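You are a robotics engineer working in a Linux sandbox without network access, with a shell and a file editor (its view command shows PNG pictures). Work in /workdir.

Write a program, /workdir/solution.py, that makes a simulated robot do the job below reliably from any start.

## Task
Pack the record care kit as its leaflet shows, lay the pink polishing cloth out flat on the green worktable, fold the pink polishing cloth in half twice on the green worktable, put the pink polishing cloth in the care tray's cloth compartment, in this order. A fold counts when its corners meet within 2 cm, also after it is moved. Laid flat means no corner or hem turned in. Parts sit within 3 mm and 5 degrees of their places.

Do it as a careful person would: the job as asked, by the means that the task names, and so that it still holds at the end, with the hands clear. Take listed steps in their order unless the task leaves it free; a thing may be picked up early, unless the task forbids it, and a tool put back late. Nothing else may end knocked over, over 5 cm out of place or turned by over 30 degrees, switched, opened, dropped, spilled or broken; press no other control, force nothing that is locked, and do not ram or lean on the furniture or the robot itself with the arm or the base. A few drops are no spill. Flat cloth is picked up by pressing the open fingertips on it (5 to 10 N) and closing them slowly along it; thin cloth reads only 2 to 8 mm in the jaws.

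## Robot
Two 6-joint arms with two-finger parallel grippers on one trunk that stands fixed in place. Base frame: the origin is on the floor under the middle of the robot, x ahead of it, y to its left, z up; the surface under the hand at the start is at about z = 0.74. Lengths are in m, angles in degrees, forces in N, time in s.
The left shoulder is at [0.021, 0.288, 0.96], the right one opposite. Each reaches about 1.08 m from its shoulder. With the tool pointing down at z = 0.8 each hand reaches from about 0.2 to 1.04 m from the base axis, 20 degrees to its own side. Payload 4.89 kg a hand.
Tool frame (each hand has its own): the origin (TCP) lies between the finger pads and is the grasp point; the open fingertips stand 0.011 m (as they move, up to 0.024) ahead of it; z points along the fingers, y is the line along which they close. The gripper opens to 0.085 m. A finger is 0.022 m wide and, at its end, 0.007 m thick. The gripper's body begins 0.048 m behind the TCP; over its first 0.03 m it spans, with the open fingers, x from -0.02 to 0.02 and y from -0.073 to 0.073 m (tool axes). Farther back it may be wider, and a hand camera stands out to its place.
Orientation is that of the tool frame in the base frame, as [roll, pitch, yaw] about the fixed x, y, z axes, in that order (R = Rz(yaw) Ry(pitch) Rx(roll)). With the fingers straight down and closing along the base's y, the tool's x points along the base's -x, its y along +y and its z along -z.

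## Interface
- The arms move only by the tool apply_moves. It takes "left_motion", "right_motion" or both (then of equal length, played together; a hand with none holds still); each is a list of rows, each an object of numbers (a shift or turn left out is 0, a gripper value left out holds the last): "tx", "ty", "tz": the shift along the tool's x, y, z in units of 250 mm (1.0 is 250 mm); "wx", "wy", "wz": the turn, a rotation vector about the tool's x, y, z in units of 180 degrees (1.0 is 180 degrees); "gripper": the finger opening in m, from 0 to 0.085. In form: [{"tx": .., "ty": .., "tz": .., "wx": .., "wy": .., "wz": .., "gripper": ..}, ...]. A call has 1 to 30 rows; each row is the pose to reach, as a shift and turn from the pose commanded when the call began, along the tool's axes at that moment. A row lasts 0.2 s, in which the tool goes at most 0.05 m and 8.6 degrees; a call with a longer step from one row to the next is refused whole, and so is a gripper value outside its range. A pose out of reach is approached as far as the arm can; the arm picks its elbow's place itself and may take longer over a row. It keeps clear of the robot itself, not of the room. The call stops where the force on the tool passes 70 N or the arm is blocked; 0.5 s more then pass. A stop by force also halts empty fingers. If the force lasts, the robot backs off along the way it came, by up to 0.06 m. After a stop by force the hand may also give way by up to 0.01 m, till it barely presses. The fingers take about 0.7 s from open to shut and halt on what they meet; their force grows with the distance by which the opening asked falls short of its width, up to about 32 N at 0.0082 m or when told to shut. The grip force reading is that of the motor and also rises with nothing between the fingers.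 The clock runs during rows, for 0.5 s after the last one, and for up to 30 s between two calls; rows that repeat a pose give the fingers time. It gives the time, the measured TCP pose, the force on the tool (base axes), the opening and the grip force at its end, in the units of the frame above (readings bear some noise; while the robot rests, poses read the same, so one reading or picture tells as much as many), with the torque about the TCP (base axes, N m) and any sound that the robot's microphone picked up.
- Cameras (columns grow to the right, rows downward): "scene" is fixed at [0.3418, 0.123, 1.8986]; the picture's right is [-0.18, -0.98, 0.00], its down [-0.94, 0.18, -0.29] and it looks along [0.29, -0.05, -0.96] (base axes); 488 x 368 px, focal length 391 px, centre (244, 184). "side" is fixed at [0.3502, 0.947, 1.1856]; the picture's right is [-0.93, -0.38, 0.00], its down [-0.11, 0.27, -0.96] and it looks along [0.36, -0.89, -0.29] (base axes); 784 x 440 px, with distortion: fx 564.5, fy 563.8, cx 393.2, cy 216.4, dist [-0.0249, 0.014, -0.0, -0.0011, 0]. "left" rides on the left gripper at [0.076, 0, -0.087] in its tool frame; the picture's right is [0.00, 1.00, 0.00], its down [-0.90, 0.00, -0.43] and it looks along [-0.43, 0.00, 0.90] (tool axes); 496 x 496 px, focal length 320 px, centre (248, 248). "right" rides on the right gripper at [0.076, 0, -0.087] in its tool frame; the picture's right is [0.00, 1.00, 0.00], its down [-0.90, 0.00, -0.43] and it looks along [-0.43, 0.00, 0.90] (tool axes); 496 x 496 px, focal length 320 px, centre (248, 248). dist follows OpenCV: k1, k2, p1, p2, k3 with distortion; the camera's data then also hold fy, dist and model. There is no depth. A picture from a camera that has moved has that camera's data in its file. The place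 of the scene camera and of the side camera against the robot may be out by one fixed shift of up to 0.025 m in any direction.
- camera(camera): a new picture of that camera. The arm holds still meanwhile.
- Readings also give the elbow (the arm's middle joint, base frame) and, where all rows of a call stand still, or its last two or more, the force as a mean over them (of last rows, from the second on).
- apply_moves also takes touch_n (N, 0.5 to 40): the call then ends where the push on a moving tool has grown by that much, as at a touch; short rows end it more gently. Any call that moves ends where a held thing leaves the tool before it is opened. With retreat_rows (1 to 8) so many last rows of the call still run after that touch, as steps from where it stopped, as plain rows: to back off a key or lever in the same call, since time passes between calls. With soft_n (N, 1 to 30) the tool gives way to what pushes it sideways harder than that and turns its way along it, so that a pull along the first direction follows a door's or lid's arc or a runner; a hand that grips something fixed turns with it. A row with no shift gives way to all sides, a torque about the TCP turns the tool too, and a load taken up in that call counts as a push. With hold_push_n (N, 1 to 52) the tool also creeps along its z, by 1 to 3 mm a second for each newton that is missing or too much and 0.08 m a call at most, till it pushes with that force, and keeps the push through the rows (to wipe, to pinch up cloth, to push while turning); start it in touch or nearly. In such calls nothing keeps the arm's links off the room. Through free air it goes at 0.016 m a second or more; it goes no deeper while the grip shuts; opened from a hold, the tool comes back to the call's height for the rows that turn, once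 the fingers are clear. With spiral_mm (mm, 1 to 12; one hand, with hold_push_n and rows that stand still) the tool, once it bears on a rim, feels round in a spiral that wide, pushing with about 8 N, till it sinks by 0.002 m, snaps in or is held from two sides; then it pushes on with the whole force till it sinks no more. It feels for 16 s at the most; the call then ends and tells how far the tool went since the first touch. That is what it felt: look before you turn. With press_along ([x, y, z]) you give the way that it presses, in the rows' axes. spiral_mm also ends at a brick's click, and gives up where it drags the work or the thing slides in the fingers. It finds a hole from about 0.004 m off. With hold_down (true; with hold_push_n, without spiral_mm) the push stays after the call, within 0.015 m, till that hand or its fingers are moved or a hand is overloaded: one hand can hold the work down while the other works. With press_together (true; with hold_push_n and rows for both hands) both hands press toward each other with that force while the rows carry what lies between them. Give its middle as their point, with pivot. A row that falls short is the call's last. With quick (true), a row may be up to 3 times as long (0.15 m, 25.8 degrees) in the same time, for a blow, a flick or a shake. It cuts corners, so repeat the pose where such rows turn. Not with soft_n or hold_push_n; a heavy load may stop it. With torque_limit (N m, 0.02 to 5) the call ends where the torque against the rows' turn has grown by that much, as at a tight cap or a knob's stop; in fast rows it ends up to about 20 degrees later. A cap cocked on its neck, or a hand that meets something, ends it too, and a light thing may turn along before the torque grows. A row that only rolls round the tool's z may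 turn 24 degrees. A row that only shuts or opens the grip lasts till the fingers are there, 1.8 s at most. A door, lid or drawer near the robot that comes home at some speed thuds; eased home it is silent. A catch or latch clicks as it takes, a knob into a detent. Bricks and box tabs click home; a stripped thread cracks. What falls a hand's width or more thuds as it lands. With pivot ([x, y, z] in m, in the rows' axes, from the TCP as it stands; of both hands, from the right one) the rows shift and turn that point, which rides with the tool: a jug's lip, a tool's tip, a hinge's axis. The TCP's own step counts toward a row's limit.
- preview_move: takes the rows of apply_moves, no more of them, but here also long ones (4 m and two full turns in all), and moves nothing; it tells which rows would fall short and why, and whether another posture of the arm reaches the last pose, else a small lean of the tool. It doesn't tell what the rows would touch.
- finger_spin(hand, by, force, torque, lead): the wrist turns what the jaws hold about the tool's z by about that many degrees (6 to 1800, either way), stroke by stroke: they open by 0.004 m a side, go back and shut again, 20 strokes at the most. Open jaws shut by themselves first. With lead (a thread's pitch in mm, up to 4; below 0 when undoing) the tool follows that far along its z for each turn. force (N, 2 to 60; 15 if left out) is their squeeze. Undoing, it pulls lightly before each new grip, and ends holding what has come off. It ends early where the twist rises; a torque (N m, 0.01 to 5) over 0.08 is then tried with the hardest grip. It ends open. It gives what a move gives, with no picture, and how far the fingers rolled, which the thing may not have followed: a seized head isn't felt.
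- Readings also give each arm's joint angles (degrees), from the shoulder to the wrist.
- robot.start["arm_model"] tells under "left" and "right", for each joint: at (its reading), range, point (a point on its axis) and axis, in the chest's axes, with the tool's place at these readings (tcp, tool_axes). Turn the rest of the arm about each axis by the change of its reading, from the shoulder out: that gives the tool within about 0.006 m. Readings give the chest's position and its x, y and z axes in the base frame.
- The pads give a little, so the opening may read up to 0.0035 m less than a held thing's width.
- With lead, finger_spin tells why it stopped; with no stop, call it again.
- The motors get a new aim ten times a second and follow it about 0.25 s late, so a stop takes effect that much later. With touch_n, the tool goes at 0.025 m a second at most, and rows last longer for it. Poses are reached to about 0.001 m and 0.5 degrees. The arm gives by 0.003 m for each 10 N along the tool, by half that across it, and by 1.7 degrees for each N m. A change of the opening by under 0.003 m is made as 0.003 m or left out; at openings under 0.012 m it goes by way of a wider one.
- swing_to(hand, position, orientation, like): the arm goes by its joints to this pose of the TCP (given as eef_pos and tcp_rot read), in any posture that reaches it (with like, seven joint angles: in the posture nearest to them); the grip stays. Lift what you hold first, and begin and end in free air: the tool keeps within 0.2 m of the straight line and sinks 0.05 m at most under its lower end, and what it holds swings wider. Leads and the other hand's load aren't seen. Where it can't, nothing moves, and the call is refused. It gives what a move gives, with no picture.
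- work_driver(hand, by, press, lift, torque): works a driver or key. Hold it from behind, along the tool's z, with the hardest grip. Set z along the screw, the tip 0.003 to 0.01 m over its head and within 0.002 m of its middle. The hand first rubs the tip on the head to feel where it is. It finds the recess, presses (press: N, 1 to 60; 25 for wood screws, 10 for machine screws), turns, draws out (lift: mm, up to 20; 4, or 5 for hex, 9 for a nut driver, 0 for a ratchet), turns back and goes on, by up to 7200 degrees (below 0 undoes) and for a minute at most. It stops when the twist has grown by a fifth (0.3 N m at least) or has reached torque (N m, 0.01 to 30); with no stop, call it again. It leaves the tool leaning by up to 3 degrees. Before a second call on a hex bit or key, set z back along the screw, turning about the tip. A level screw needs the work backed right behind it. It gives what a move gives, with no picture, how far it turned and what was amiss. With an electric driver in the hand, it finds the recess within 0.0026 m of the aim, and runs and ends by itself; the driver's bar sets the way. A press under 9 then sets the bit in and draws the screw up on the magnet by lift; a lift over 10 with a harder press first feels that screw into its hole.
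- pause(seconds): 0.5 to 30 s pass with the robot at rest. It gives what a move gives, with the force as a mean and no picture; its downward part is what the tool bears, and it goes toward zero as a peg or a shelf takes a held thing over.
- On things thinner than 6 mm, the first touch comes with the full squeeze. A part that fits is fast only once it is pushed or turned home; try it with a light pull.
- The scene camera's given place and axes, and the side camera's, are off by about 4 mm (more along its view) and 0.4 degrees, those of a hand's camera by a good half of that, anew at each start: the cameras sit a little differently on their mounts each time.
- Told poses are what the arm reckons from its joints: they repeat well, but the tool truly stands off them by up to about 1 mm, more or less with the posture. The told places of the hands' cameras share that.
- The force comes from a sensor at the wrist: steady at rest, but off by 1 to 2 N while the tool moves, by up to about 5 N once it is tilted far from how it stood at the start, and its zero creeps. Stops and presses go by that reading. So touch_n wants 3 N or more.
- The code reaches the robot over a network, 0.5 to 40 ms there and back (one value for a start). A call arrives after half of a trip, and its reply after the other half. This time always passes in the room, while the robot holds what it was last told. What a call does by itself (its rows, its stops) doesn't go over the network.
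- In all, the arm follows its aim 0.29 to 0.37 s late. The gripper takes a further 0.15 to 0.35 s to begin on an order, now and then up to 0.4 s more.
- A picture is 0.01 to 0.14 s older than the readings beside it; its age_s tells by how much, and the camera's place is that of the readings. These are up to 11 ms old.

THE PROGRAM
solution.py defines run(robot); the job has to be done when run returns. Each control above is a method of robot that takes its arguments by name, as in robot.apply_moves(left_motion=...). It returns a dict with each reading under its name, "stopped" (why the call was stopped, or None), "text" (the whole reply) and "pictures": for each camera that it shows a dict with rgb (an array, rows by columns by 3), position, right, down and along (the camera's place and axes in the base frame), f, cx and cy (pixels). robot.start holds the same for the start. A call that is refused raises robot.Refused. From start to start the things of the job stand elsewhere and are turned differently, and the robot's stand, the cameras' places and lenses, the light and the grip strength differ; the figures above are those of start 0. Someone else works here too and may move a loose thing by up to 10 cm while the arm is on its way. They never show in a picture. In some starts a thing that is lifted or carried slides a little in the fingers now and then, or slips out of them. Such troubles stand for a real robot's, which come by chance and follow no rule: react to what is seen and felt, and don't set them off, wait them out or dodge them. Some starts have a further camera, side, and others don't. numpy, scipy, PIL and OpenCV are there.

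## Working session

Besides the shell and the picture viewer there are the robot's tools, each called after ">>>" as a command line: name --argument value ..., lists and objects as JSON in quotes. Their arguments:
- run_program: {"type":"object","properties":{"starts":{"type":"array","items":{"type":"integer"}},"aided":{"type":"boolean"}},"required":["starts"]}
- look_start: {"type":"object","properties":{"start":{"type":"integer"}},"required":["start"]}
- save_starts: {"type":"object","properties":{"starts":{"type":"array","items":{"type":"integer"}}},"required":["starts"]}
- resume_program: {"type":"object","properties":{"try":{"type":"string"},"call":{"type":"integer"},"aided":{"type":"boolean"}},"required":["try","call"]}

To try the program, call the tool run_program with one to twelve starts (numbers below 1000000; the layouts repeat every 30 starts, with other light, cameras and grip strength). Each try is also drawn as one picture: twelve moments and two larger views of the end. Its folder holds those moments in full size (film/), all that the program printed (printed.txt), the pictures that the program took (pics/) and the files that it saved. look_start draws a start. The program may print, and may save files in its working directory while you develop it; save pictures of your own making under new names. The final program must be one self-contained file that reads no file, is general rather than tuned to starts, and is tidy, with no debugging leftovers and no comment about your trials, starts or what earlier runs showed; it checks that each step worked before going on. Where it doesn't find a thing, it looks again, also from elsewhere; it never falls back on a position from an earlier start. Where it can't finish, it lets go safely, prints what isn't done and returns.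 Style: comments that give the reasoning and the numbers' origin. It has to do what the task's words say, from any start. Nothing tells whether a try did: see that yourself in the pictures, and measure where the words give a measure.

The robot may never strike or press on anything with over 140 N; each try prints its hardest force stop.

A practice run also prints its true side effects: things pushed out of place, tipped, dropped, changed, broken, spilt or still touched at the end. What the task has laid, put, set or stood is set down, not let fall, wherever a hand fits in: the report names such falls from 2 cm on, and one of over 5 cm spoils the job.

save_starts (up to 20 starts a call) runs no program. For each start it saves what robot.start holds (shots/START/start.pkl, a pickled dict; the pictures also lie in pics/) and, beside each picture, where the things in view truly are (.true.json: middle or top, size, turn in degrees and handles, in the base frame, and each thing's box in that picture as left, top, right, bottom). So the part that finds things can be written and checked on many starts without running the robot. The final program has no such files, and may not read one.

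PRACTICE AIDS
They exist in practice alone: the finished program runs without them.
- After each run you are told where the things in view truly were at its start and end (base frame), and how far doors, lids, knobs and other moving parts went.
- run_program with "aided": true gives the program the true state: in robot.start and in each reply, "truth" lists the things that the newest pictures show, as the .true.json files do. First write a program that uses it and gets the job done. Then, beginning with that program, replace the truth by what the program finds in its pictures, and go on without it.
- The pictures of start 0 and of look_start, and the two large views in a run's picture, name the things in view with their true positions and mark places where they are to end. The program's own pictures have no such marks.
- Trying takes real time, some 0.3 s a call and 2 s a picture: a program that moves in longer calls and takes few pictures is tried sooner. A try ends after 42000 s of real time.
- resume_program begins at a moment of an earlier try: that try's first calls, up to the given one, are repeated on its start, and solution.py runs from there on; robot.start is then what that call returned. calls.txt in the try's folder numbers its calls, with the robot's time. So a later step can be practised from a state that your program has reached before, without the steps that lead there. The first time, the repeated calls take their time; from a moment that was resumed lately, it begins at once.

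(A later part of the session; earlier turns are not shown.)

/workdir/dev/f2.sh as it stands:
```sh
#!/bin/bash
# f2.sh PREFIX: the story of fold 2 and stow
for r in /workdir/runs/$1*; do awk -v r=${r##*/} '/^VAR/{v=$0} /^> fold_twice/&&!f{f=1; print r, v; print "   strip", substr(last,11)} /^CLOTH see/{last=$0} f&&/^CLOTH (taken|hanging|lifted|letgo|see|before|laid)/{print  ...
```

>>> run_program --starts '[271,301,331,361,247,277,307,242,733,763,793,823]' --aided true

```text
start 271: the program ran to its end; ended at 223 s after 141 calls; force stops 0; side effects: none; picture: runs/058_start271/film.png
truly, at the start (base frame, m): record care tray middle [0.677, -0.2, 0.761], turned -90.0 degrees; blue cleaner bottle middle [0.556, 0.121, 0.788], turned 67.0 degrees; orange cleaner bottle middle [0.53, -0.385, 0.776], turned -93.0 degrees; yellow stylus brush middle [0.53, -0.082, 0.774], turned -90.0 degrees; silver record weight middle [0.446, -0.027, 0.768], turned 152.0 degrees; black stylus scale middle [0.465, -0.365, 0.76], turned -84.0 degrees; walnut record brush middle [0.461, -0.23, 0.765], turned -104.0 degrees; green bubble level middle [0.478, -0.118, 0.76], turned -64.0 degrees; brass spindle adapter middle [0.53, -0.31, 0.765], turned -88.0 degrees; red stylus box middle [0.53, -0.148, 0.762], turned -85.0 degrees; purple stylus gel pot middle [0.533, -0.232, 0.762], turned -95.0 degrees; pink polishing cloth middle [0.75, 0.341, 0.758], its own corners [[0.762, 0.466, 0.76], [0.75, 0.364, 0.741], [0.83, 0.269, 0.741], [0.659, 0.335, 0.741]], 32% lying open; green worktable top [0.72, -0.18, 0.74], turned -90.0 degrees; care tray's cloth compartment top [0.677, -0.079, 0.755], turned -90.0 degrees; beige work board middle [0.605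, -0.2, 0.744], turned -90.0 degrees
truly, at the end (base frame, m): record care tray middle [0.677, -0.2, 0.761], turned -90.0 degrees; blue cleaner bottle middle [0.735, -0.254, 0.802], turned 78.0 degrees; orange cleaner bottle middle [0.53, -0.385, 0.776], turned -93.0 degrees; yellow stylus brush middle [0.53, -0.082, 0.774], turned -90.0 degrees; silver record weight middle [0.674, -0.265, 0.774], turned 154.0 degrees; black stylus scale middle [0.465, -0.365, 0.76], turned -84.0 degrees; walnut record brush middle [0.461, -0.23, 0.765], turned -104.0 degrees; green bubble level middle [0.478, -0.118, 0.76], turned -64.0 degrees; brass spindle adapter middle [0.53, -0.31, 0.765], turned -88.0 degrees; red stylus box middle [0.53, -0.148, 0.762], turned -85.0 degrees; purple stylus gel pot middle [0.533, -0.232, 0.762], turned -95.0 degrees; pink polishing cloth middle [0.551, 0.202, 0.745], its own corners [[0.58, 0.284, 0.743], [0.581, 0.282, 0.742], [0.611, 0.268, 0.741], [0.583, 0.276, 0.741]], 28% lying open; green worktable top [0.72, -0.18, 0.74], turned -90.0 degrees; care tray's cloth compartment top [0.677, -0.079, 0.755], turned -90.0 degrees

start 301: the program ran to its end; ended at 240 s after 160 calls; force stops 0; side effects: none; picture: runs/058_start301/film.png
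truly, at the start (base frame, m): record care tray middle [0.677, -0.2, 0.761], turned -90.0 degrees; blue cleaner bottle middle [0.556, 0.121, 0.788], turned 67.0 degrees; orange cleaner bottle middle [0.53, -0.385, 0.776], turned -93.0 degrees; yellow stylus brush middle [0.53, -0.082, 0.774], turned -90.0 degrees; silver record weight middle [0.446, -0.027, 0.768], turned 152.0 degrees; black stylus scale middle [0.465, -0.365, 0.76], turned -84.0 degrees; walnut record brush middle [0.461, -0.23, 0.765], turned -104.0 degrees; green bubble level middle [0.478, -0.118, 0.76], turned -64.0 degrees; brass spindle adapter middle [0.53, -0.31, 0.765], turned -88.0 degrees; red stylus box middle [0.53, -0.148, 0.762], turned -85.0 degrees; purple stylus gel pot middle [0.533, -0.232, 0.762], turned -95.0 degrees; pink polishing cloth middle [0.75, 0.341, 0.758], its own corners [[0.762, 0.466, 0.76], [0.75, 0.364, 0.741], [0.83, 0.269, 0.741], [0.659, 0.335, 0.741]], 32% lying open; green worktable top [0.72, -0.18, 0.74], turned -90.0 degrees; care tray's cloth compartment top [0.677, -0.079, 0.755], turned -90.0 degrees; beige work board middle [0.605, -0.2, 0.744], turned -90.0 degrees
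truly, at the end (base frame, m): record care tray middle [0.677, -0.2, 0.761], turned -90.0 degrees; blue cleaner bottle middle [0.735, -0.255, 0.802], turned 80.0 degrees; orange cleaner bottle middle [0.53, -0.385, 0.776], turned -93.0 degrees; yellow stylus brush middle [0.53, -0.082, 0.774], turned -90.0 degrees; silver record weight middle [0.675, -0.265, 0.774], turned 151.0 degrees; black stylus scale middle [0.465, -0.365, 0.76], turned -84.0 degrees; walnut record brush middle [0.461, -0.23, 0.765], turned -104.0 degrees; green bubble level middle [0.478, -0.118, 0.76], turned -64.0 degrees; brass spindle adapter middle [0.53, -0.31, 0.765], turned -88.0 degrees; red stylus box middle [0.53, -0.148, 0.762], turned -85.0 degrees; purple stylus gel pot middle [0.533, -0.232, 0.762], turned -95.0 degrees; pink polishing cloth middle [0.678, -0.075, 0.76], its own corners [[0.73, -0.01, 0.763], [0.726, -0.009, 0.761], [0.753, -0.025, 0.756], [0.732, -0.012, 0.756]], 27% lying open; green worktable top [0.72, -0.18, 0.74], turned -90.0 degrees; care tray's cloth compartment top [0.677, -0.079, 0.755], turned -90.0 degrees; beige work board middle [0.605, -0.2, 0.744], turned -90.0 degrees

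start 331: the program ran to its end; ended at 224 s after 138 calls; force stops 0; side effects: none; picture: runs/058_start331/film.png
truly, at the start (base frame, m): record care tray middle [0.677, -0.2, 0.761], turned -90.0 degrees; blue cleaner bottle middle [0.556, 0.121, 0.788], turned 67.0 degrees; orange cleaner bottle middle [0.53, -0.385, 0.776], turned -93.0 degrees; yellow stylus brush middle [0.53, -0.082, 0.774], turned -90.0 degrees; silver record weight middle [0.446, -0.027, 0.768], turned 152.0 degrees; black stylus scale middle [0.465, -0.365, 0.76], turned -84.0 degrees; walnut record brush middle [0.461, -0.23, 0.765], turned -104.0 degrees; green bubble level middle [0.478, -0.118, 0.76], turned -64.0 degrees; brass spindle adapter middle [0.53, -0.31, 0.765], turned -88.0 degrees; red stylus box middle [0.53, -0.148, 0.762], turned -85.0 degrees; purple stylus gel pot middle [0.533, -0.232, 0.762], turned -95.0 degrees; pink polishing cloth middle [0.75, 0.341, 0.758], its own corners [[0.762, 0.466, 0.76], [0.75, 0.364, 0.741], [0.83, 0.269, 0.741], [0.659, 0.335, 0.741]], 32% lying open; green worktable top [0.72, -0.18, 0.74], turned -90.0 degrees; care tray's cloth compartment top [0.677, -0.079, 0.755], turned -90.0 degrees; beige work board middle [0.605, -0.2, 0.744], turned -90.0 degrees
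truly, at the end (base frame, m): record care tray middle [0.677, -0.2, 0.761], turned -90.0 degrees; blue cleaner bottle middle [0.735, -0.256, 0.802], turned 77.0 degrees; orange cleaner bottle middle [0.53, -0.385, 0.776], turned -93.0 degrees; yellow stylus brush middle [0.53, -0.082, 0.774], turned -90.0 degrees; silver record weight middle [0.675, -0.265, 0.774], turned 150.0 degrees; black stylus scale middle [0.465, -0.365, 0.76], turned -84.0 degrees; walnut record brush middle [0.461, -0.23, 0.765], turned -104.0 degrees; green bubble level middle [0.478, -0.118, 0.76], turned -64.0 degrees; brass spindle adapter middle [0.53, -0.31, 0.765], turned -88.0 degrees; red stylus box middle [0.53, -0.148, 0.762], turned -85.0 degrees; purple stylus gel pot middle [0.533, -0.232, 0.762], turned -95.0 degrees; pink polishing cloth middle [0.548, 0.183, 0.746], its own corners [[0.589, 0.259, 0.747], [0.59, 0.254, 0.745], [0.62, 0.239, 0.741], [0.581, 0.257, 0.741]], 28% lying open; green worktable top [0.72, -0.18, 0.74], turned -90.0 degrees; care tray's cloth compartment top [0.677, -0.079, 0.755], turned -90.0 degrees

start 361: the program ran to its end; ended at 229 s after 137 calls; force stops 0; side effects: none; picture: runs/058_start361/film.png
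truly, at the start (base frame, m): record care tray middle [0.677, -0.2, 0.761], turned -90.0 degrees; blue cleaner bottle middle [0.556, 0.121, 0.788], turned 67.0 degrees; orange cleaner bottle middle [0.53, -0.385, 0.776], turned -93.0 degrees; yellow stylus brush middle [0.53, -0.082, 0.774], turned -90.0 degrees; silver record weight middle [0.446, -0.027, 0.768], turned 152.0 degrees; black stylus scale middle [0.465, -0.365, 0.76], turned -84.0 degrees; walnut record brush middle [0.461, -0.23, 0.765], turned -104.0 degrees; green bubble level middle [0.478, -0.118, 0.76], turned -64.0 degrees; brass spindle adapter middle [0.53, -0.31, 0.765], turned -88.0 degrees; red stylus box middle [0.53, -0.148, 0.762], turned -85.0 degrees; purple stylus gel pot middle [0.533, -0.232, 0.762], turned -95.0 degrees; pink polishing cloth middle [0.75, 0.341, 0.758], its own corners [[0.762, 0.466, 0.76], [0.75, 0.364, 0.741], [0.83, 0.269, 0.741], [0.659, 0.335, 0.741]], 32% lying open; green worktable top [0.72, -0.18, 0.74], turned -90.0 degrees; care tray's cloth compartment top [0.677, -0.079, 0.755], turned -90.0 degrees; beige work board middle [0.605, -0.2, 0.744], turned -90.0 degrees
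truly, at the end (base frame, m): record care tray middle [0.677, -0.2, 0.761], turned -90.0 degrees; blue cleaner bottle middle [0.735, -0.255, 0.802], turned 80.0 degrees; orange cleaner bottle middle [0.53, -0.385, 0.776], turned -93.0 degrees; yellow stylus brush middle [0.53, -0.082, 0.774], turned -90.0 degrees; silver record weight middle [0.675, -0.266, 0.774], turned 149.0 degrees; black stylus scale middle [0.465, -0.365, 0.76], turned -84.0 degrees; walnut record brush middle [0.461, -0.23, 0.765], turned -104.0 degrees; green bubble level middle [0.478, -0.118, 0.76], turned -64.0 degrees; brass spindle adapter middle [0.53, -0.31, 0.765], turned -88.0 degrees; red stylus box middle [0.53, -0.148, 0.762], turned -85.0 degrees; purple stylus gel pot middle [0.533, -0.232, 0.762], turned -95.0 degrees; pink polishing cloth middle [0.547, 0.19, 0.746], its own corners [[0.588, 0.265, 0.745], [0.588, 0.261, 0.741], [0.62, 0.243, 0.741], [0.58, 0.265, 0.741]], 28% lying open; green worktable top [0.72, -0.18, 0.74], turned -90.0 degrees; care tray's cloth compartment top [0.677, -0.079, 0.755], turned -90.0 degrees

start 247: the program ran to its end; ended at 226 s after 136 calls; force stops 0; side effects: none; picture: runs/058_start247/film.png
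truly, at the start (base frame, m): record care tray middle [0.677, -0.1, 0.761], turned -90.0 degrees; blue cleaner bottle middle [0.518, 0.159, 0.788], turned -105.0 degrees; orange cleaner bottle middle [0.525, -0.298, 0.776], turned -48.0 degrees; yellow stylus brush middle [0.53, 0.018, 0.774], turned -90.0 degrees; silver record weight middle [0.432, 0.099, 0.768], turned -173.0 degrees; black stylus scale middle [0.465, -0.265, 0.76], turned -84.0 degrees; walnut record brush middle [0.465, -0.14, 0.765], turned -94.0 degrees; green bubble level middle [0.421, -0.02, 0.757], turned 103.0 degrees; brass spindle adapter middle [0.538, -0.235, 0.765], turned -179.0 degrees; red stylus box middle [0.53, -0.048, 0.762], turned -85.0 degrees; purple stylus gel pot middle [0.528, -0.117, 0.762], turned 1.0 degrees; pink polishing cloth middle [0.834, 0.44, 0.758], its own corners [[0.802, 0.539, 0.741], [0.857, 0.484, 0.741], [0.927, 0.426, 0.741], [0.761, 0.377, 0.741]], 28% lying open; green worktable top [0.72, -0.08, 0.74], turned -90.0 degrees; care tray's cloth compartment top [0.677, 0.021, 0.755], turned -90.0 degrees; beige work board middle [0.605, -0.1, 0.744], turned -90.0 degrees
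truly, at the end (base frame, m): record care tray middle [0.677, -0.1, 0.761], turned -90.0 degrees; blue cleaner bottle middle [0.735, -0.155, 0.802], turned -93.0 degrees; orange cleaner bottle middle [0.525, -0.298, 0.776], turned -48.0 degrees; yellow stylus brush middle [0.53, 0.018, 0.774], turned -90.0 degrees; silver record weight middle [0.675, -0.165, 0.774], turned -176.0 degrees; black stylus scale middle [0.465, -0.265, 0.76], turned -84.0 degrees; walnut record brush middle [0.465, -0.14, 0.765], turned -94.0 degrees; green bubble level middle [0.421, -0.02, 0.757], turned 103.0 degrees; brass spindle adapter middle [0.538, -0.235, 0.765], turned -179.0 degrees; red stylus box middle [0.53, -0.048, 0.762], turned -85.0 degrees; purple stylus gel pot middle [0.528, -0.117, 0.762], turned 1.0 degrees; pink polishing cloth middle [0.546, 0.295, 0.744], its own corners [[0.587, 0.37, 0.741], [0.606, 0.359, 0.745], [0.603, 0.361, 0.741], [0.58, 0.367, 0.741]], 28% lying open; green worktable top [0.72, -0.08, 0.74], turned -90.0 degrees; care tray's cloth compartment top [0.677, 0.021, 0.755], turned -90.0 degrees

start 277: the program ran to its end; ended at 252 s after 158 calls; force stops 0; side effects: none; picture: runs/058_start277/film.png
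truly, at the start (base frame, m): record care tray middle [0.677, -0.1, 0.761], turned -90.0 degrees; blue cleaner bottle middle [0.518, 0.159, 0.788], turned -105.0 degrees; orange cleaner bottle middle [0.525, -0.298, 0.776], turned -48.0 degrees; yellow stylus brush middle [0.53, 0.018, 0.774], turned -90.0 degrees; silver record weight middle [0.432, 0.099, 0.768], turned -173.0 degrees; black stylus scale middle [0.465, -0.265, 0.76], turned -84.0 degrees; walnut record brush middle [0.465, -0.14, 0.765], turned -94.0 degrees; green bubble level middle [0.421, -0.02, 0.757], turned 103.0 degrees; brass spindle adapter middle [0.538, -0.235, 0.765], turned -179.0 degrees; red stylus box middle [0.53, -0.048, 0.762], turned -85.0 degrees; purple stylus gel pot middle [0.528, -0.117, 0.762], turned 1.0 degrees; pink polishing cloth middle [0.834, 0.44, 0.758], its own corners [[0.802, 0.539, 0.741], [0.857, 0.484, 0.741], [0.927, 0.426, 0.741], [0.761, 0.377, 0.741]], 28% lying open; green worktable top [0.72, -0.08, 0.74], turned -90.0 degrees; care tray's cloth compartment top [0.677, 0.021, 0.755], turned -90.0 degrees; beige work board middle [0.605, -0.1, 0.744], turned -90.0 degrees; care kit leaflet middle [1.098, 0.332, 0.975], turned -87.0 degrees
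truly, at the end (base frame, m): record care tray middle [0.677, -0.1, 0.761], turned -90.0 degrees; blue cleaner bottle middle [0.735, -0.155, 0.802], turned -87.0 degrees; orange cleaner bottle middle [0.525, -0.298, 0.776], turned -48.0 degrees; yellow stylus brush middle [0.53, 0.018, 0.774], turned -90.0 degrees; silver record weight middle [0.674, -0.165, 0.774], turned -177.0 degrees; black stylus scale middle [0.465, -0.265, 0.76], turned -84.0 degrees; walnut record brush middle [0.465, -0.14, 0.765], turned -94.0 degrees; green bubble level middle [0.421, -0.02, 0.757], turned 103.0 degrees; brass spindle adapter middle [0.538, -0.235, 0.765], turned -179.0 degrees; red stylus box middle [0.53, -0.048, 0.762], turned -85.0 degrees; purple stylus gel pot middle [0.528, -0.117, 0.762], turned 1.0 degrees; pink polishing cloth middle [0.677, 0.022, 0.76], its own corners [[0.598, 0.062, 0.756], [0.615, 0.071, 0.76], [0.622, 0.094, 0.756], [0.62, 0.079, 0.756]], 29% lying open; green worktable top [0.72, -0.08, 0.74], turned -90.0 degrees; care tray's cloth compartment top [0.677, 0.021, 0.755], turned -90.0 degrees; beige work board middle [0.605, -0.1, 0.744], turned -90.0 degrees

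start 307: the program ran to its end; ended at 248 s after 158 calls; force stops 0; side effects: none; picture: runs/058_start307/film.png
truly, at the start (base frame, m): record care tray middle [0.677, -0.1, 0.761], turned -90.0 degrees; blue cleaner bottle middle [0.518, 0.159, 0.788], turned -105.0 degrees; orange cleaner bottle middle [0.525, -0.298, 0.776], turned -48.0 degrees; yellow stylus brush middle [0.53, 0.018, 0.774], turned -90.0 degrees; silver record weight middle [0.432, 0.099, 0.768], turned -173.0 degrees; black stylus scale middle [0.465, -0.265, 0.76], turned -84.0 degrees; walnut record brush middle [0.465, -0.14, 0.765], turned -94.0 degrees; green bubble level middle [0.421, -0.02, 0.757], turned 103.0 degrees; brass spindle adapter middle [0.538, -0.235, 0.765], turned -179.0 degrees; red stylus box middle [0.53, -0.048, 0.762], turned -85.0 degrees; purple stylus gel pot middle [0.528, -0.117, 0.762], turned 1.0 degrees; pink polishing cloth middle [0.834, 0.44, 0.758], its own corners [[0.802, 0.539, 0.741], [0.857, 0.484, 0.741], [0.927, 0.426, 0.741], [0.761, 0.377, 0.741]], 28% lying open; green worktable top [0.72, -0.08, 0.74], turned -90.0 degrees; care tray's cloth compartment top [0.677, 0.021, 0.755], turned -90.0 degrees; beige work board middle [0.605, -0.1, 0.744], turned -90.0 degrees
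truly, at the end (base frame, m): record care tray middle [0.677, -0.1, 0.761], turned -90.0 degrees; blue cleaner bottle middle [0.734, -0.155, 0.802], turned -89.0 degrees; orange cleaner bottle middle [0.525, -0.298, 0.776], turned -48.0 degrees; yellow stylus brush middle [0.53, 0.018, 0.774], turned -90.0 degrees; silver record weight middle [0.675, -0.164, 0.774], turned -177.0 degrees; black stylus scale middle [0.465, -0.265, 0.76], turned -84.0 degrees; walnut record brush middle [0.465, -0.14, 0.765], turned -94.0 degrees; green bubble level middle [0.421, -0.02, 0.757], turned 103.0 degrees; brass spindle adapter middle [0.538, -0.235, 0.765], turned -179.0 degrees; red stylus box middle [0.53, -0.048, 0.762], turned -85.0 degrees; purple stylus gel pot middle [0.528, -0.117, 0.762], turned 1.0 degrees; pink polishing cloth middle [0.68, 0.022, 0.761], its own corners [[0.61, 0.082, 0.756], [0.64, 0.098, 0.763], [0.635, 0.088, 0.757], [0.627, 0.075, 0.756]], 27% lying open; green worktable top [0.72, -0.08, 0.74], turned -90.0 degrees; care tray's cloth compartment top [0.677, 0.021, 0.755], turned -90.0 degrees; beige work board middle [0.605, -0.1, 0.744], turned -90.0 degrees

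start 242: the program ran to its end; ended at 261 s after 162 calls; force stops 0; side effects: none; picture: runs/058_start242/film.png
truly, at the start (base frame, m): record care tray middle [0.727, -0.15, 0.761], turned -90.0 degrees; blue cleaner bottle middle [0.641, 0.119, 0.788], turned 103.0 degrees; orange cleaner bottle middle [0.569, -0.325, 0.776], turned 74.0 degrees; yellow stylus brush middle [0.58, -0.032, 0.774], turned -90.0 degrees; silver record weight middle [0.499, 0.165, 0.759], turned -108.0 degrees; black stylus scale middle [0.515, -0.315, 0.76], turned -84.0 degrees; walnut record brush middle [0.515, -0.19, 0.765], turned -94.0 degrees; green bubble level middle [0.49, -0.017, 0.76], turned -22.0 degrees; brass spindle adapter middle [0.58, -0.26, 0.765], turned -88.0 degrees; red stylus box middle [0.597, -0.105, 0.762], turned -64.0 degrees; purple stylus gel pot middle [0.589, -0.175, 0.762], turned -104.0 degrees; pink polishing cloth middle [0.798, 0.383, 0.759], its own corners [[0.817, 0.486, 0.741], [0.821, 0.393, 0.741], [0.855, 0.279, 0.741], [0.72, 0.408, 0.741]], 30% lying open; green worktable top [0.77, -0.13, 0.74], turned -90.0 degrees; care tray's cloth compartment top [0.727, -0.029, 0.755], turned -90.0 degrees; beige work board middle [0.655, -0.15, 0.744], turned -90.0 degrees
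truly, at the end (base frame, m): record care tray middle [0.727, -0.15, 0.761], turned -90.0 degrees; blue cleaner bottle middle [0.785, -0.205, 0.802], turned 114.0 degrees; orange cleaner bottle middle [0.569, -0.325, 0.776], turned 74.0 degrees; yellow stylus brush middle [0.58, -0.032, 0.774], turned -90.0 degrees; silver record weight middle [0.725, -0.214, 0.774], turned -107.0 degrees; black stylus scale middle [0.515, -0.315, 0.76], turned -84.0 degrees; walnut record brush middle [0.515, -0.19, 0.765], turned -94.0 degrees; green bubble level middle [0.49, -0.017, 0.76], turned -22.0 degrees; brass spindle adapter middle [0.58, -0.26, 0.765], turned -88.0 degrees; red stylus box middle [0.597, -0.105, 0.762], turned -64.0 degrees; purple stylus gel pot middle [0.589, -0.175, 0.762], turned -104.0 degrees; pink polishing cloth middle [0.732, -0.026, 0.76], its own corners [[0.658, 0.025, 0.756], [0.688, 0.042, 0.77], [0.69, 0.041, 0.757], [0.685, 0.04, 0.756]], 28% lying open; green worktable top [0.77, -0.13, 0.74], turned -90.0 degrees; care tray's cloth compartment top [0.727, -0.029, 0.755], turned -90.0 degrees; beige work board middle [0.655, -0.15, 0.744], turned -90.0 degrees

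start 733: the program ran to its end; ended at 179 s after 116 calls; force stops 0; side effects: none; picture: runs/058_start733/film.png
truly, at the start (base frame, m): record care tray middle [0.627, -0.25, 0.761], turned -90.0 degrees; blue cleaner bottle middle [0.515, 0.022, 0.788], turned 137.0 degrees; orange cleaner bottle middle [0.491, -0.442, 0.776], turned -176.0 degrees; yellow stylus brush middle [0.48, -0.132, 0.774], turned -90.0 degrees; silver record weight middle [0.389, -0.107, 0.768], turned 171.0 degrees; black stylus scale middle [0.408, -0.485, 0.756], turned 180.0 degrees; walnut record brush middle [0.415, -0.29, 0.765], turned -94.0 degrees; green bubble level middle [0.392, -0.18, 0.76], turned 19.0 degrees; brass spindle adapter middle [0.48, -0.36, 0.765], turned -88.0 degrees; red stylus box middle [0.493, -0.195, 0.762], turned -111.0 degrees; purple stylus gel pot middle [0.487, -0.292, 0.762], turned 122.0 degrees; pink polishing cloth middle [0.679, 0.285, 0.757], its own corners [[0.685, 0.404, 0.741], [0.703, 0.303, 0.741], [0.764, 0.221, 0.741], [0.58, 0.271, 0.741]], 33% lying open; green worktable top [0.67, -0.23, 0.74], turned -90.0 degrees; care tray's cloth compartment top [0.627, -0.129, 0.755], turned -90.0 degrees; beige work board middle [0.555, -0.25, 0.744], turned -90.0 degrees
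truly, at the end (base frame, m): record care tray middle [0.627, -0.25, 0.761], turned -90.0 degrees; blue cleaner bottle middle [0.685, -0.305, 0.802], turned 150.0 degrees; orange cleaner bottle middle [0.491, -0.442, 0.776], turned -176.0 degrees; yellow stylus brush middle [0.48, -0.132, 0.774], turned -90.0 degrees; silver record weight middle [0.625, -0.314, 0.774], turned 175.0 degrees; black stylus scale middle [0.408, -0.485, 0.756], turned 180.0 degrees; walnut record brush middle [0.415, -0.29, 0.765], turned -94.0 degrees; green bubble level middle [0.392, -0.18, 0.76], turned 19.0 degrees; brass spindle adapter middle [0.48, -0.36, 0.765], turned -88.0 degrees; red stylus box middle [0.493, -0.195, 0.762], turned -111.0 degrees; purple stylus gel pot middle [0.487, -0.292, 0.762], turned 122.0 degrees; pink polishing cloth middle [0.545, 0.137, 0.747], its own corners [[0.588, 0.215, 0.745], [0.587, 0.207, 0.744], [0.613, 0.188, 0.741], [0.577, 0.211, 0.741]], 28% lying open; care tray's cloth compartment top [0.627, -0.129, 0.755], turned -90.0 degrees

start 763: the program ran to its end; ended at 299 s after 178 calls; force stops 0; side effects: none; picture: runs/058_start763/film.png
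truly, at the start (base frame, m): record care tray middle [0.627, -0.25, 0.761], turned -90.0 degrees; blue cleaner bottle middle [0.515, 0.021, 0.788], turned 137.0 degrees; orange cleaner bottle middle [0.491, -0.442, 0.776], turned -176.0 degrees; yellow stylus brush middle [0.48, -0.132, 0.774], turned -90.0 degrees; silver record weight middle [0.389, -0.107, 0.768], turned 170.0 degrees; black stylus scale middle [0.408, -0.485, 0.756], turned 180.0 degrees; walnut record brush middle [0.415, -0.29, 0.765], turned -94.0 degrees; green bubble level middle [0.392, -0.18, 0.76], turned 19.0 degrees; brass spindle adapter middle [0.48, -0.36, 0.765], turned -88.0 degrees; red stylus box middle [0.493, -0.195, 0.762], turned -111.0 degrees; purple stylus gel pot middle [0.487, -0.292, 0.762], turned 122.0 degrees; pink polishing cloth middle [0.679, 0.285, 0.757], its own corners [[0.685, 0.403, 0.741], [0.703, 0.303, 0.741], [0.764, 0.22, 0.741], [0.58, 0.271, 0.741]], 33% lying open; green worktable top [0.67, -0.23, 0.74], turned -90.0 degrees; care tray's cloth compartment top [0.627, -0.129, 0.755], turned -90.0 degrees; beige work board middle [0.555, -0.25, 0.744], turned -90.0 degrees
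truly, at the end (base frame, m): record care tray middle [0.627, -0.25, 0.761], turned -90.0 degrees; blue cleaner bottle middle [0.685, -0.305, 0.802], turned 150.0 degrees; orange cleaner bottle middle [0.491, -0.442, 0.776], turned -176.0 degrees; yellow stylus brush middle [0.48, -0.132, 0.774], turned -90.0 degrees; silver record weight middle [0.626, -0.315, 0.774], turned 165.0 degrees; black stylus scale middle [0.408, -0.485, 0.756], turned 180.0 degrees; walnut record brush middle [0.415, -0.29, 0.765], turned -94.0 degrees; green bubble level middle [0.392, -0.18, 0.76], turned 19.0 degrees; brass spindle adapter middle [0.48, -0.36, 0.765], turned -88.0 degrees; red stylus box middle [0.493, -0.195, 0.762], turned -111.0 degrees; purple stylus gel pot middle [0.487, -0.292, 0.762], turned 122.0 degrees; pink polishing cloth middle [0.625, -0.123, 0.761], its own corners [[0.696, -0.069, 0.762], [0.694, -0.073, 0.76], [0.692, -0.074, 0.758], [0.648, -0.047, 0.777]], 30% lying open; green worktable top [0.67, -0.23, 0.74], turned -90.0 degrees; care tray's cloth compartment top [0.627, -0.129, 0.755], turned -90.0 degrees; beige work board middle [0.555, -0.25, 0.744], turned -90.0 degrees

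start 793: the program ran to its end; ended at 185 s after 124 calls; force stops 0; side effects: none; picture: runs/058_start793/film.png
truly, at the start (base frame, m): record care tray middle [0.627, -0.25, 0.761], turned -90.0 degrees; blue cleaner bottle middle [0.515, 0.022, 0.788], turned 137.0 degrees; orange cleaner bottle middle [0.491, -0.442, 0.776], turned -176.0 degrees; yellow stylus brush middle [0.48, -0.132, 0.774], turned -90.0 degrees; silver record weight middle [0.389, -0.107, 0.768], turned 171.0 degrees; black stylus scale middle [0.408, -0.485, 0.756], turned 180.0 degrees; walnut record brush middle [0.415, -0.29, 0.765], turned -94.0 degrees; green bubble level middle [0.392, -0.18, 0.76], turned 19.0 degrees; brass spindle adapter middle [0.48, -0.36, 0.765], turned -88.0 degrees; red stylus box middle [0.493, -0.195, 0.762], turned -111.0 degrees; purple stylus gel pot middle [0.487, -0.292, 0.762], turned 122.0 degrees; pink polishing cloth middle [0.679, 0.285, 0.757], its own corners [[0.685, 0.404, 0.741], [0.703, 0.303, 0.741], [0.764, 0.221, 0.741], [0.58, 0.271, 0.741]], 33% lying open; green worktable top [0.67, -0.23, 0.74], turned -90.0 degrees; care tray's cloth compartment top [0.627, -0.129, 0.755], turned -90.0 degrees; beige work board middle [0.555, -0.25, 0.744], turned -90.0 degrees
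truly, at the end (base frame, m): record care tray middle [0.627, -0.25, 0.761], turned -90.0 degrees; blue cleaner bottle middle [0.686, -0.304, 0.802], turned 152.0 degrees; orange cleaner bottle middle [0.491, -0.442, 0.776], turned -176.0 degrees; yellow stylus brush middle [0.48, -0.132, 0.774], turned -90.0 degrees; silver record weight middle [0.625, -0.315, 0.774], turned 168.0 degrees; black stylus scale middle [0.408, -0.485, 0.756], turned 180.0 degrees; walnut record brush middle [0.415, -0.29, 0.765], turned -94.0 degrees; green bubble level middle [0.392, -0.18, 0.76], turned 19.0 degrees; brass spindle adapter middle [0.48, -0.36, 0.765], turned -88.0 degrees; red stylus box middle [0.493, -0.195, 0.762], turned -111.0 degrees; purple stylus gel pot middle [0.487, -0.292, 0.762], turned 122.0 degrees; pink polishing cloth middle [0.546, 0.141, 0.744], its own corners [[0.587, 0.216, 0.742], [0.606, 0.202, 0.75], [0.606, 0.204, 0.745], [0.582, 0.214, 0.741]], 29% lying open; green worktable top [0.67, -0.23, 0.74], turned -90.0 degrees; care tray's cloth compartment top [0.627, -0.129, 0.755], turned -90.0 degrees

start 823: the program ran to its end; ended at 203 s after 135 calls; force stops 0; side effects: none; picture: runs/058_start823/film.png
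truly, at the start (base frame, m): record care tray middle [0.627, -0.25, 0.761], turned -90.0 degrees; blue cleaner bottle middle [0.515, 0.022, 0.788], turned 137.0 degrees; orange cleaner bottle middle [0.491, -0.442, 0.776], turned -176.0 degrees; yellow stylus brush middle [0.48, -0.132, 0.774], turned -90.0 degrees; silver record weight middle [0.389, -0.107, 0.768], turned 171.0 degrees; black stylus scale middle [0.408, -0.485, 0.756], turned 180.0 degrees; walnut record brush middle [0.415, -0.29, 0.765], turned -94.0 degrees; green bubble level middle [0.392, -0.18, 0.76], turned 19.0 degrees; brass spindle adapter middle [0.48, -0.36, 0.765], turned -88.0 degrees; red stylus box middle [0.493, -0.195, 0.762], turned -111.0 degrees; purple stylus gel pot middle [0.487, -0.292, 0.762], turned 122.0 degrees; pink polishing cloth middle [0.679, 0.285, 0.757], its own corners [[0.685, 0.404, 0.741], [0.703, 0.303, 0.741], [0.764, 0.221, 0.741], [0.58, 0.271, 0.741]], 33% lying open; green worktable top [0.67, -0.23, 0.74], turned -90.0 degrees; care tray's cloth compartment top [0.627, -0.129, 0.755], turned -90.0 degrees; beige work board middle [0.555, -0.25, 0.744], turned -90.0 degrees
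truly, at the end (base frame, m): record care tray middle [0.627, -0.25, 0.761], turned -90.0 degrees; blue cleaner bottle middle [0.685, -0.305, 0.802], turned 149.0 degrees; orange cleaner bottle middle [0.491, -0.442, 0.776], turned -176.0 degrees; yellow stylus brush middle [0.48, -0.132, 0.774], turned -90.0 degrees; silver record weight middle [0.625, -0.314, 0.774], turned 170.0 degrees; black stylus scale middle [0.408, -0.485, 0.756], turned 180.0 degrees; walnut record brush middle [0.415, -0.29, 0.765], turned -94.0 degrees; green bubble level middle [0.392, -0.18, 0.76], turned 19.0 degrees; brass spindle adapter middle [0.48, -0.36, 0.765], turned -88.0 degrees; red stylus box middle [0.493, -0.195, 0.762], turned -111.0 degrees; purple stylus gel pot middle [0.487, -0.292, 0.762], turned 122.0 degrees; pink polishing cloth middle [0.621, -0.123, 0.761], its own corners [[0.676, -0.06, 0.759], [0.686, -0.068, 0.76], [0.689, -0.068, 0.756], [0.643, -0.047, 0.765]], 27% lying open; green worktable top [0.67, -0.23, 0.74], turned -90.0 degrees; care tray's cloth compartment top [0.627, -0.129, 0.755], turned -90.0 degrees; beige work board middle [0.555, -0.25, 0.744], turned -90.0 degrees
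```

```bash
cd /workdir && cat dev/c0.py && cat src/25_kit.py && dev/f2.sh 058 | cut -c1-220
```

```text
def truth(tag):
    t = TRUTH.get('pink polishing cloth')
    if not t: return np.zeros((4, 3))
    C = np.array(t['own_corners']); d = lambda i, j: '%.0f' % (1000 * dist(C[i], C[j]))
    log('CLOTH', tag, *['%.0f,%.0f,%.0f' % tuple((c - [0, 0, TABLE_Z]) * 1000) for c in C], 'open', t['lies_open'], 'top %.0f' % (1000 * (t['top_z'] - TABLE_Z)), 'd', d(0, 1), d(1, 2), d(2, 3), d(3, 0), 'x', d(0, 2), d(1, 3)); LAST[:] = C; return C
LAST = np.zeros((4, 3))
def who(tip):
    d = dist(LAST[:, :2], tip); return '*%d' % d.argmin() if d.min() < 0.015 else '-'
_see = ClothHands.see
def see(self, *a, **k):
    o = _see(self, *a, **k); C = truth('see'); q = o.quad()
    log('  OUT sides', (dist(q, np.roll(q, -1, 0)) * 1000).round(), 'span', (1000 * o.spans()).round(), 'area %.3f' % (o.area / CLOTH_SIDE ** 2), 'FLAT' * bool(lies_flat(o)), o.real.all(), *['%.0f,%.0f:%.2f%s' % (*c.tip * 1000, c.chance, who(c.tip)) for c in sorted(o.corners(), key=lambda c: -c.chance)[:5]])
    return o
ClothHands.see = see
_lg = ClothHands.let_go
def lg(self, *hands, **kw):
    SPY[0].camera('scene'); truth('letgo'); _lg(self, *hands, **kw)
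ClothHands.let_go = lg
_dr = ClothHands.drape
def dr(self, hands, *a, **kw):
    SPY[0].camera('side' if 'side' in SPY[0].start.get('pictures', {'side': 1}) else 'scene'); truth('hanging')
    log('  GRIP', *['%s:%s/%.0f' % (h[0], dist(LAST, self.tip(h)).argmin(), 1000 * dist(LAST, self.tip(h)).min()) for h in hands], '%.0f' % (1000 * dist(*map(self.tip, HANDS))), a[0])
    return _dr(self, hands, *a, **kw)
ClothHands.drape = dr
_pi = ClothHands.close
def pi(self, hands, **k):
    g = {h: self.arms.gap(h) for h in hands}; _pi(self, hands, **k)
    if SPY[0].tag.startswith(('fold_twice', 'stow')): SPY[0].camera(list(hands)[0]); truth('taken')
    log('  PINCH', *['%s %.0f,%.0f g%.0f lean%.0f -> %.1f;' % (h[0], *self.tip(h)[:2] * 1000, g[h] * 1000, np.hypot(*self.lean(h)), 1000 * self.arms.gap(h)) for h in hands])
ClothHands.close = pi
_su = ClothHands.survey
def su(self):
    _su(self); log('SPOT', self.spot, self.far_x, TRUTH.get('green worktable', {}).get('top'))
ClothHands.survey = su
trace(Flattener, 'smooth', 'spread', 'pull', 'draw', 'lay_flat', enter=True); trace(Folder, 'fold_once', 'fold_twice', 'stow', 'put_away', enter=True); trace(ClothHands, 'take', 'drape')

def prepare(robot):
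    """Stock, the two parts left of the board, survey."""
    r = Spy(robot); SPY.append(r); bench = Bench(r)
    bench.take_stock(); _pickle.dump((bench.mount, bench.tray), open('mount.pkl', 'wb'))
    if not _os.environ.get('NOPACK'):
        packer = Packer(bench)
        for part in [p for p in KIT if TN[p.name].startswith(('silver', 'blue'))]:
            for k in range(1, 5):
                if part not in bench.packed and (part not in bench.loose or part.middle(bench.loose[part])[1] > bench.tray[1, 3] + 0.12 or k > 1): packer.pack(part, k)
    f = Folder(bench); f.survey(); return r, f
def variant(n, salt=0):
    import zlib
    return zlib.crc32(repr((salt, SPY[0].start['pictures']['scene']['rgb'][::40, ::40].sum())).encode()) % n
def guarded(body):
    def run(robot):
        try: body(*prepare(robot)); log('DONE')
        except GiveUp as e: log('GIVEUP', e)
        except Exception:
            import traceback; log('CRASH', traceback.format_exc())
        SPY[0].camera('scene'); truth('end')
    return run
def cheat():
    """Corner chances and pairs from the truth."""
    def worth(self, c): return (1.0 if dist(LAST[:, :2], c.tip).min() < 0.009 else 0.3 if who(c.tip) != '-' else 0.05) * c.chance * 0.4 ** sum(dist(c.tip, p) < 0.04 for p in self.tried)
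    Flattener.worth = worth
    old = Flattener.pairs
    def pairs(self, cloth, corners):
        odd = lambda a, b: (dist(LAST[:, :2], a.tip).argmin() - dist(LAST[:, :2], b.tip).argmin()) % 2
        return sorted([(w * (1 if odd(a, b) else 0.05), a, b) for w, a, b in old(self, cloth, corners)], key=lambda e: -e[0])
    Flattener.pairs = pairs
LIMIT = [4800]
_see2 = ClothHands.see
def see2(self, *a, **k):
    if _time.time() - SPY[0].t0 > LIMIT[0] and SPY[0].tag.startswith('lay_flat'):
        _see2(self, *a, **k); raise GiveUp('dev time')
    return _see2(self, *a, **k)
ClothHands.see = see2
# ------------------------------------------------------------------------------------------------
# The kit
# ------------------------------------------------------------------------------------------------

# Heights in the tray. Its frame has z = 0 on the room's floor, and x along it toward the pockets.
POCKET_FLOOR, FOAM_TOP, TRAY_TOP = 0.755, 0.765, 0.773
POCKET_DEPTH = FOAM_TOP - POCKET_FLOOR
TRAY_SIZE = np.array([0.420, 0.190])
POCKET_PLAY = 0.002                 # a pocket is this much wider than its part


def outline(size, spacing):
    """Points round a circle (size: diameter) or a rectangle (length, width), and their outward normals."""
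    if len(size) == 1:
        outward = toward(np.linspace(0, 360, max(6, round(np.pi * size[0] / spacing)), endpoint=False)).T
        return outward * size[0] / 2, outward
    points, normals = [], []
    for outward in np.array([[1.0, 0], [0, 1], [-1, 0], [0, -1]]):
        count = max(2, round(abs(outward[::-1] @ size) / spacing))
        points.append((outward / 2 + outward[::-1] * ((np.arange(count)[:, None] + 0.5) / count - 0.5)) * size)
        normals.append(np.tile(outward, (count, 1)))
    return np.vstack(points), np.vstack(normals)


def outside(size, points):
    """How far points lie outside such an outline; negative within."""
    if len(size) == 1:
        return np.hypot(points[..., 0], points[..., 1]) - size[0] / 2
    return np.maximum(abs(points[..., 0]) - size[0] / 2, abs(points[..., 1]) - size[1] / 2)


def block_distance(across, above):
    """Distance from an upright block, given how far a point lies outside its outline and its height range."""
    return np.hypot(np.maximum(across, 0), np.maximum(above, 0)) + np.minimum(np.maximum(across, above), 0)


058_start242 VAR 0.058 {'edge': 'near', 'low': False}
   strip 735,344,2 731,338,1 489,277,5 486,278,7 top 13 d 7 250 4 258 x 255 252
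    taken 712,342,2 712,337,1 518,284,4 517,285,6 top 34 d 5 201 2 203 x 202 202
      PINCH l 612,308 g58 -> 3.2; r 637,198 g58 -> 3.6;
    hanging 774,355,30 784,344,23 769,329,19 758,337,26 top 147 d 16 22 15 24 x 29 27
    letgo 639,324,2 647,312,5 645,305,1 631,312,1 top 28 d 15 8 16 14 x 20 16
    see 641,324,4 649,312,6 646,304,1 632,312,1 top 26 d 15 10 16 15 x 21 18
      OUT sides [128. 128. 130. 129.] span [136. 138.] area 0.269  Tru
    > stow 
    taken 629,325,1 648,308,12 649,303,2 635,311,1 top 32 d 28 11 16 15 x 30 17
      PINCH r 566,232 g50 -> 3.6;
    laid 652,91,6 677,116,2 680,98,1 677,96,1 top 108 d 36 18 4 26 x 29 20
      GAPS [727.  57.  89.] 3.6
    laid 658,27,16 687,42,29 689,40,17 685,40,16 top 45 d 35 12 4 30 x 34 13
      GAPS [726. -64.  22.] 3.2
    letgo 659,25,16 688,42,30 690,41,17 685,40,16 top 40 d 36 13 5 30 x 35 14
    see 658,25,16 688,42,30 690,41,17 685,40,16 top 40 d 37 13 5 31 x 36 14
      OUT sides [154. 115. 130. 121.] span [139. 155.] area 0.287  Tru
    < put_away  -> False
058_start247 VAR 0.066 {'edge': 'near', 'low': False}
   strip 690,400,2 686,397,1 438,332,2 442,332,4 top 12 d 5 256 4 257 x 261 253
    taken 661,392,2 668,386,1 465,335,3 474,340,4 top 43 d 9 209 10 194 x 204 199
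      PINCH l 568,364 g67 -> 3.8; r 595,254 g66 -> 4.5;
    hanging 725,407,36 730,393,18 717,388,10 709,398,27 top 151 d 23 16 21 20 x 33 23
    letgo 588,371,1 606,359,5 603,361,1 580,367,1 top 34 d 22 5 24 9 x 18 27
    see 587,370,1 606,359,5 603,361,1 580,367,1 top 33 d 22 5 24 8 x 18 27
      OUT sides [112. 148. 129. 130.] span [136. 147.] area 0.277  Tru
058_start271 VAR 0.058 {'edge': 'near', 'low': False}
   strip 690,294,3 688,291,1 440,226,2 440,228,3 top 13 d 4 256 2 259 x 259 256
    taken 657,297,3 655,296,1 456,233,2 462,236,3 top 35 d 3 209 7 204 x 211 202
      PINCH l 569,257 g58 -> 3.6; r 597,148 g58 -> 3.6;
    hanging 724,317,36 727,313,33 716,288,1 719,300,20 top 144 d 6 42 23 24 x 46 20
    letgo 579,284,3 579,282,2 610,268,1 582,276,1 top 21 d 2 34 29 9 x 35 7
    see 580,284,3 581,282,2 611,268,1 583,276,1 top 21 d 2 33 29 9 x 35 6
      OUT sides [138. 126. 122. 125.] span [138. 148.] area 0.272  Tru
058_start277 VAR 0.058 {'edge': 'near', 'low': False}
   strip 690,396,3 687,393,1 440,326,1 441,328,2 top 13 d 5 256 2 258 x 260 254
    taken 655,401,3 653,399,1 463,337,1 465,336,3 top 38 d 3 200 3 201 x 202 198
      PINCH l 567,358 g58 -> 3.1; r 596,248 g58 -> 3.1;
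    hanging 735,430,56 731,418,53 705,395,16 706,398,21 top 146 d 13 51 6 56 x 61 45
    letgo 575,385,1 572,374,2 598,375,1 580,372,1 top 28 d 11 26 18 14 x 25 8
    see 578,384,3 576,374,3 601,375,1 583,372,1 top 28 d 10 25 18 13 x 25 8
      OUT sides [123. 134. 117. 124.] span [136. 141.] area 0.262  Tru
    > stow 
    taken 572,389,3 573,380,3 596,381,1 578,378,1 top 34 d 9 23 18 13 x 25 6
      PINCH r 520,292 g50 -> 5.4;
    laid 597,120,10 613,133,4 617,154,1 617,137,1 top 110 d 21 22 17 28 x 40 6
      GAPS [677. 105.  88.] 4.8
    laid 597,64,16 615,74,19 623,97,16 621,82,16 top 50 d 21 25 15 30 x 42 10
      GAPS [677. -15.  22.] 6.5
    letgo 598,62,16 615,70,19 622,94,16 620,79,16 top 37 d 19 25 15 28 x 40 11
    see 598,62,16 615,71,20 622,94,16 620,79,16 top 37 d 20 24 15 28 x 40 10
      OUT sides [129. 141. 124. 131.] span [145. 152.] area 0.291  Tru
    < put_away  -> True
058_start301 VAR 0.058 {'edge': 'right', 'low': True}
   strip 691,295,3 689,289,1 441,228,2 441,228,3 top 13 d 7 255 1 259 x 259 255
    taken 660,291,5 659,289,1 458,229,3 462,232,4 top 33 d 5 210 5 207 x 211 205
      PINCH l 569,258 g58 -> 3.2; r 597,148 g58 -> 2.8;
    hanging 729,314,39 729,308,34 725,290,7 718,295,20 top 146 d 8 33 16 29 x 40 22
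    letgo 586,273,8 588,271,4 615,259,1 594,263,1 top 24 d 5 30 21 15 x 33 10
    see 587,276,8 588,273,3 616,261,1 594,265,1 top 19 d 6 31 22 15 x 33 10
      OUT sides [119. 142. 123. 124.] span [142. 144.] area 0.273  Tru
    > stow 
    taken 591,274,8 590,273,4 617,260,1 596,265,1 top 41 d 4 30 22 12 x 30 10
      PINCH r 559,163 g50 -> 6.8;
    laid 730,101,6 728,99,3 752,81,1 733,90,1 top 90 d 4 30 21 12 x 30 10
      GAPS [678.  21.  61.] 6.4
    laid 730,-12,23 726,-11,21 753,-26,16 732,-13,16 top 51 d 5 31 25 7 x 28 8
      GAPS [ 678. -115.   21.] 6.4
    letgo 730,-10,23 726,-9,21 753,-25,16 732,-12,16 top 40 d 5 32 25 8 x 28 8
    see 730,-10,23 726,-9,21 753,-25,16 732,-12,16 top 41 d 5 32 25 8 x 28 8
      OUT sides [119. 149. 127. 129.] span [139. 150.] area 0.281  Tru
    < put_away  -> True
058_start307 VAR 0.058 {'edge': 'near', 'low': False}
   strip 692,395,2 689,393,1 444,329,2 444,328,3 top 12 d 4 253 1 257 x 257 253
    taken 675,388,2 673,389,1 468,324,4 480,330,4 top 31 d 2 215 13 203 x 217 202
      PINCH l 568,359 g59 -> 4.3; r 597,249 g58 -> 3.2;
    hanging 730,398,22 735,393,16 726,378,15 710,384,33 top 148 d 9 18 25 27 x 22 32
    letgo 603,370,1 606,366,1 604,353,1 583,359,1 top 24 d 5 13 22 23 x 17 24
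    see 603,369,1 606,366,1 605,352,1 583,359,1 top 22 d 4 14 23 22 x 17 24
      OUT sides [129. 132. 129. 130.] span [135. 137.] area 0.267  Tru
    > stow 
    taken 598,373,2 601,369,1 600,357,1 579,363,1 top 42 d 5 12 22 21 x 16 23
      PINCH r 524,284 g50 -> 4.1;
    laid 604,116,12 631,153,1 627,137,1 619,122,4 top 118 d 47 16 17 18 x 33 33
      GAPS [677. 107.  89.] 4.1
    laid 609,80,16 640,97,22 635,87,17 627,74,16 top 52 d 36 12 15 19 x 27 27
      GAPS [677. -14.  21.] 4.1
    letgo 610,82,16 640,98,23 635,88,17 627,75,16 top 40 d 35 13 15 18 x 26 27
    see 610,82,16 640,98,23 635,88,17 627,75,16 top 40 d 35 13 15 18 x 26 27
      OUT sides [138. 125. 127. 126.] span [145. 149.] area 0.281  Tru
    < put_away  -> True
058_start331 VAR 0.066 {'edge': 'right', 'low': False}
   strip 690,289,4 688,285,2 440,223,1 441,223,3 top 13 d 5 256 2 258 x 259 255
    taken 660,282,4 656,280,2 474,233,1 478,236,2 top 44 d 5 188 5 188 x 192 183
      PINCH l 566,255 g66 -> 4.0; r 593,145 g66 -> 4.0;
    hanging 729,293,33 735,284,28 726,266,1 709,284,27 top 152 d 12 34 36 23 x 42 26
    letgo 589,259,7 590,254,5 620,239,1 581,256,1 top 32 d 5 34 43 10 x 37 10
    see 589,259,7 590,254,5 620,239,1 581,257,1 top 27 d 5 34 43 10 x 37 10
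      OUT sides [136. 132. 126. 115.] span [141. 156.] area 0.280  Tru
058_start361 VAR 0.066 {'edge': 'near', 'low': False}
   strip 690,294,4 688,291,1 439,227,3 441,228,4 top 14 d 5 257 2 258 x 260 255
    taken 660,287,4 660,285,1 464,223,4 476,236,5 top 43 d 4 206 18 191 x 206 190
      PINCH l 569,259 g66 -> 3.6; r 595,150 g66 -> 4.8;
    hanging 727,302,33 721,293,29 709,261,1 712,294,27 top 150 d 12 44 42 18 x 55 9
    letgo 588,266,5 588,261,1 621,243,1 580,265,1 top 32 d 6 38 47 9 x 40 9
    see 588,265,5 588,261,1 620,243,1 580,265,1 top 25 d 6 37 46 9 x 39 9
      OUT sides [135. 132. 128. 126.] span [138. 156.] area 0.277  Tru
058_start733 VAR 0.066 {'edge': 'near', 'low': False}
   strip 690,245,4 679,238,2 436,176,1 441,179,2 top 11 d 13 251 6 258 x 263 245
    taken 660,235,4 656,229,2 460,164,1 475,182,1 top 45 d 7 206 23 192 x 212 187
      PINCH l 568,209 g66 -> 3.6; r 593,100 g66 -> 3.6;
    hanging 730,253,34 725,242,32 721,216,4 712,242,27 top 153 d 12 38 36 22 x 48 14
    letgo 588,215,4 587,206,3 613,187,1 577,211,1 top 32 d 9 32 43 12 x 38 11
    see 588,215,5 587,207,4 613,188,1 577,211,1 top 31 d 8 32 43 12 x 37 11
      OUT sides [129. 130. 130. 122.] span [142. 147.] area 0.269  Tru
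058_start763 VAR 0.058 {'edge': 'right', 'low': False}
   strip 720,240,3 713,236,2 468,172,1 472,174,3 top 12 d 8 253 5 257 x 261 249
    taken 701,234,3 696,232,2 492,174,1 501,180,4 top 33 d 5 212 11 207 x 217 202
      PINCH l 595,202 g58 -> 4.0; r 624,92 g58 -> 3.5;
    hanging 757,241,21 756,236,20 741,232,13 735,242,34 top 148 d 5 17 24 26 x 20 26
    letgo 632,215,6 635,209,6 631,208,4 607,215,1 top 33 d 7 5 25 25 x 7 29
    see 633,216,6 636,209,6 632,209,4 608,216,1 top 32 d 8 4 25 25 x 7 29
      OUT sides [125. 131. 127. 131.] span [132. 135.] area 0.261  Tru
    > stow 
    taken 626,219,6 630,212,6 628,212,4 603,217,1 top 45 d 8 3 26 24 x 8 28
      PINCH r 593,110 g50 -> 3.5;
    laid 693,-11,1 688,-20,1 685,-23,1 642,15,2 top 119 d 10 4 57 57 x 14 58
      GAPS [627. -45.  89.] 3.5
    laid 696,-70,22 694,-73,20 692,-74,18 648,-47,37 top 54 d 4 3 55 55 x 7 56
      GAPS [ 627. -166.   21.] 4.0
    letgo 696,-69,22 694,-73,20 692,-74,18 648,-47,37 top 44 d 5 3 55 55 x 8 56
    see 696,-69,22 694,-73,20 692,-74,18 648,-47,37 top 43 d 5 3 55 55 x 8 56
      OUT sides [147. 136. 135. 132.] span [152. 159.] area 0.305  Tru
    < put_away  -> False
058_start793 VAR 0.066 {'edge': 'near', 'low': False}
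   strip 694,245,3 687,243,1 440,177,1 445,180,6 top 13 d 8 256 8 257 x 263 250
    taken 662,238,1 669,233,2 467,176,1 476,185,6 top 43 d 9 210 14 193 x 205 199
      PINCH l 570,208 g66 -> 4.1; r 597,100 g66 -> 3.6;
    hanging 729,250,36 740,236,20 722,230,10 710,241,26 top 150 d 24 21 23 23 x 34 31
    letgo 588,216,2 606,202,11 606,204,5 582,214,1 top 34 d 25 6 26 6 x 22 29
    see 587,216,2 606,202,10 606,204,5 582,214,1 top 32 d 25 5 26 5 x 23 28
      OUT sides [116. 147. 129. 126.] span [135. 147.] area 0.272  Tru
058_start823 VAR 0.058 {'edge': 'right', 'low': False}
   strip 691,244,4 680,237,2 437,176,1 442,179,2 top 12 d 13 251 6 257 x 263 245
    taken 675,239,4 666,235,2 459,184,1 475,192,2 top 31 d 10 213 18 205 x 223 196
      PINCH l 567,207 g58 -> 3.1; r 594,98 g58 -> 4.3;
    hanging 742,260,24 736,235,6 721,235,1 712,249,28 top 144 d 31 16 32 32 x 40 35
    letgo 602,225,5 620,209,6 621,213,1 587,222,2 top 38 d 24 6 35 16 x 23 36
    see 602,225,5 620,209,6 621,213,1 588,222,2 top 34 d 24 6 34 15 x 23 35
      OUT sides [126. 130. 126. 132.] span [134. 145.] area 0.272  Tru
    > stow 
    taken 593,229,5 613,217,6 614,221,1 580,227,3 top 45 d 23 6 35 13 x 23 35
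      PINCH r 571,120 g50 -> 3.5;
    laid 673,-9,1 681,-9,3 680,-25,1 636,11,4 top 124 d 8 16 57 42 x 17 49
      GAPS [627. -42.  90.] 3.5
    laid 675,-63,19 685,-71,20 688,-71,16 642,-47,20 top 57 d 13 5 52 37 x 16 49
      GAPS [ 628. -164.   21.] 3.5
    letgo 676,-60,19 686,-68,20 689,-68,16 643,-47,25 top 45 d 13 5 51 36 x 16 48
    see 676,-60,19 686,-68,20 689,-68,16 643,-47,25 top 45 d 13 5 51 36 x 16 48
      OUT sides [117. 150. 125. 134.] span [144. 151.] area 0.281  Tru
    < put_away  -> True
```

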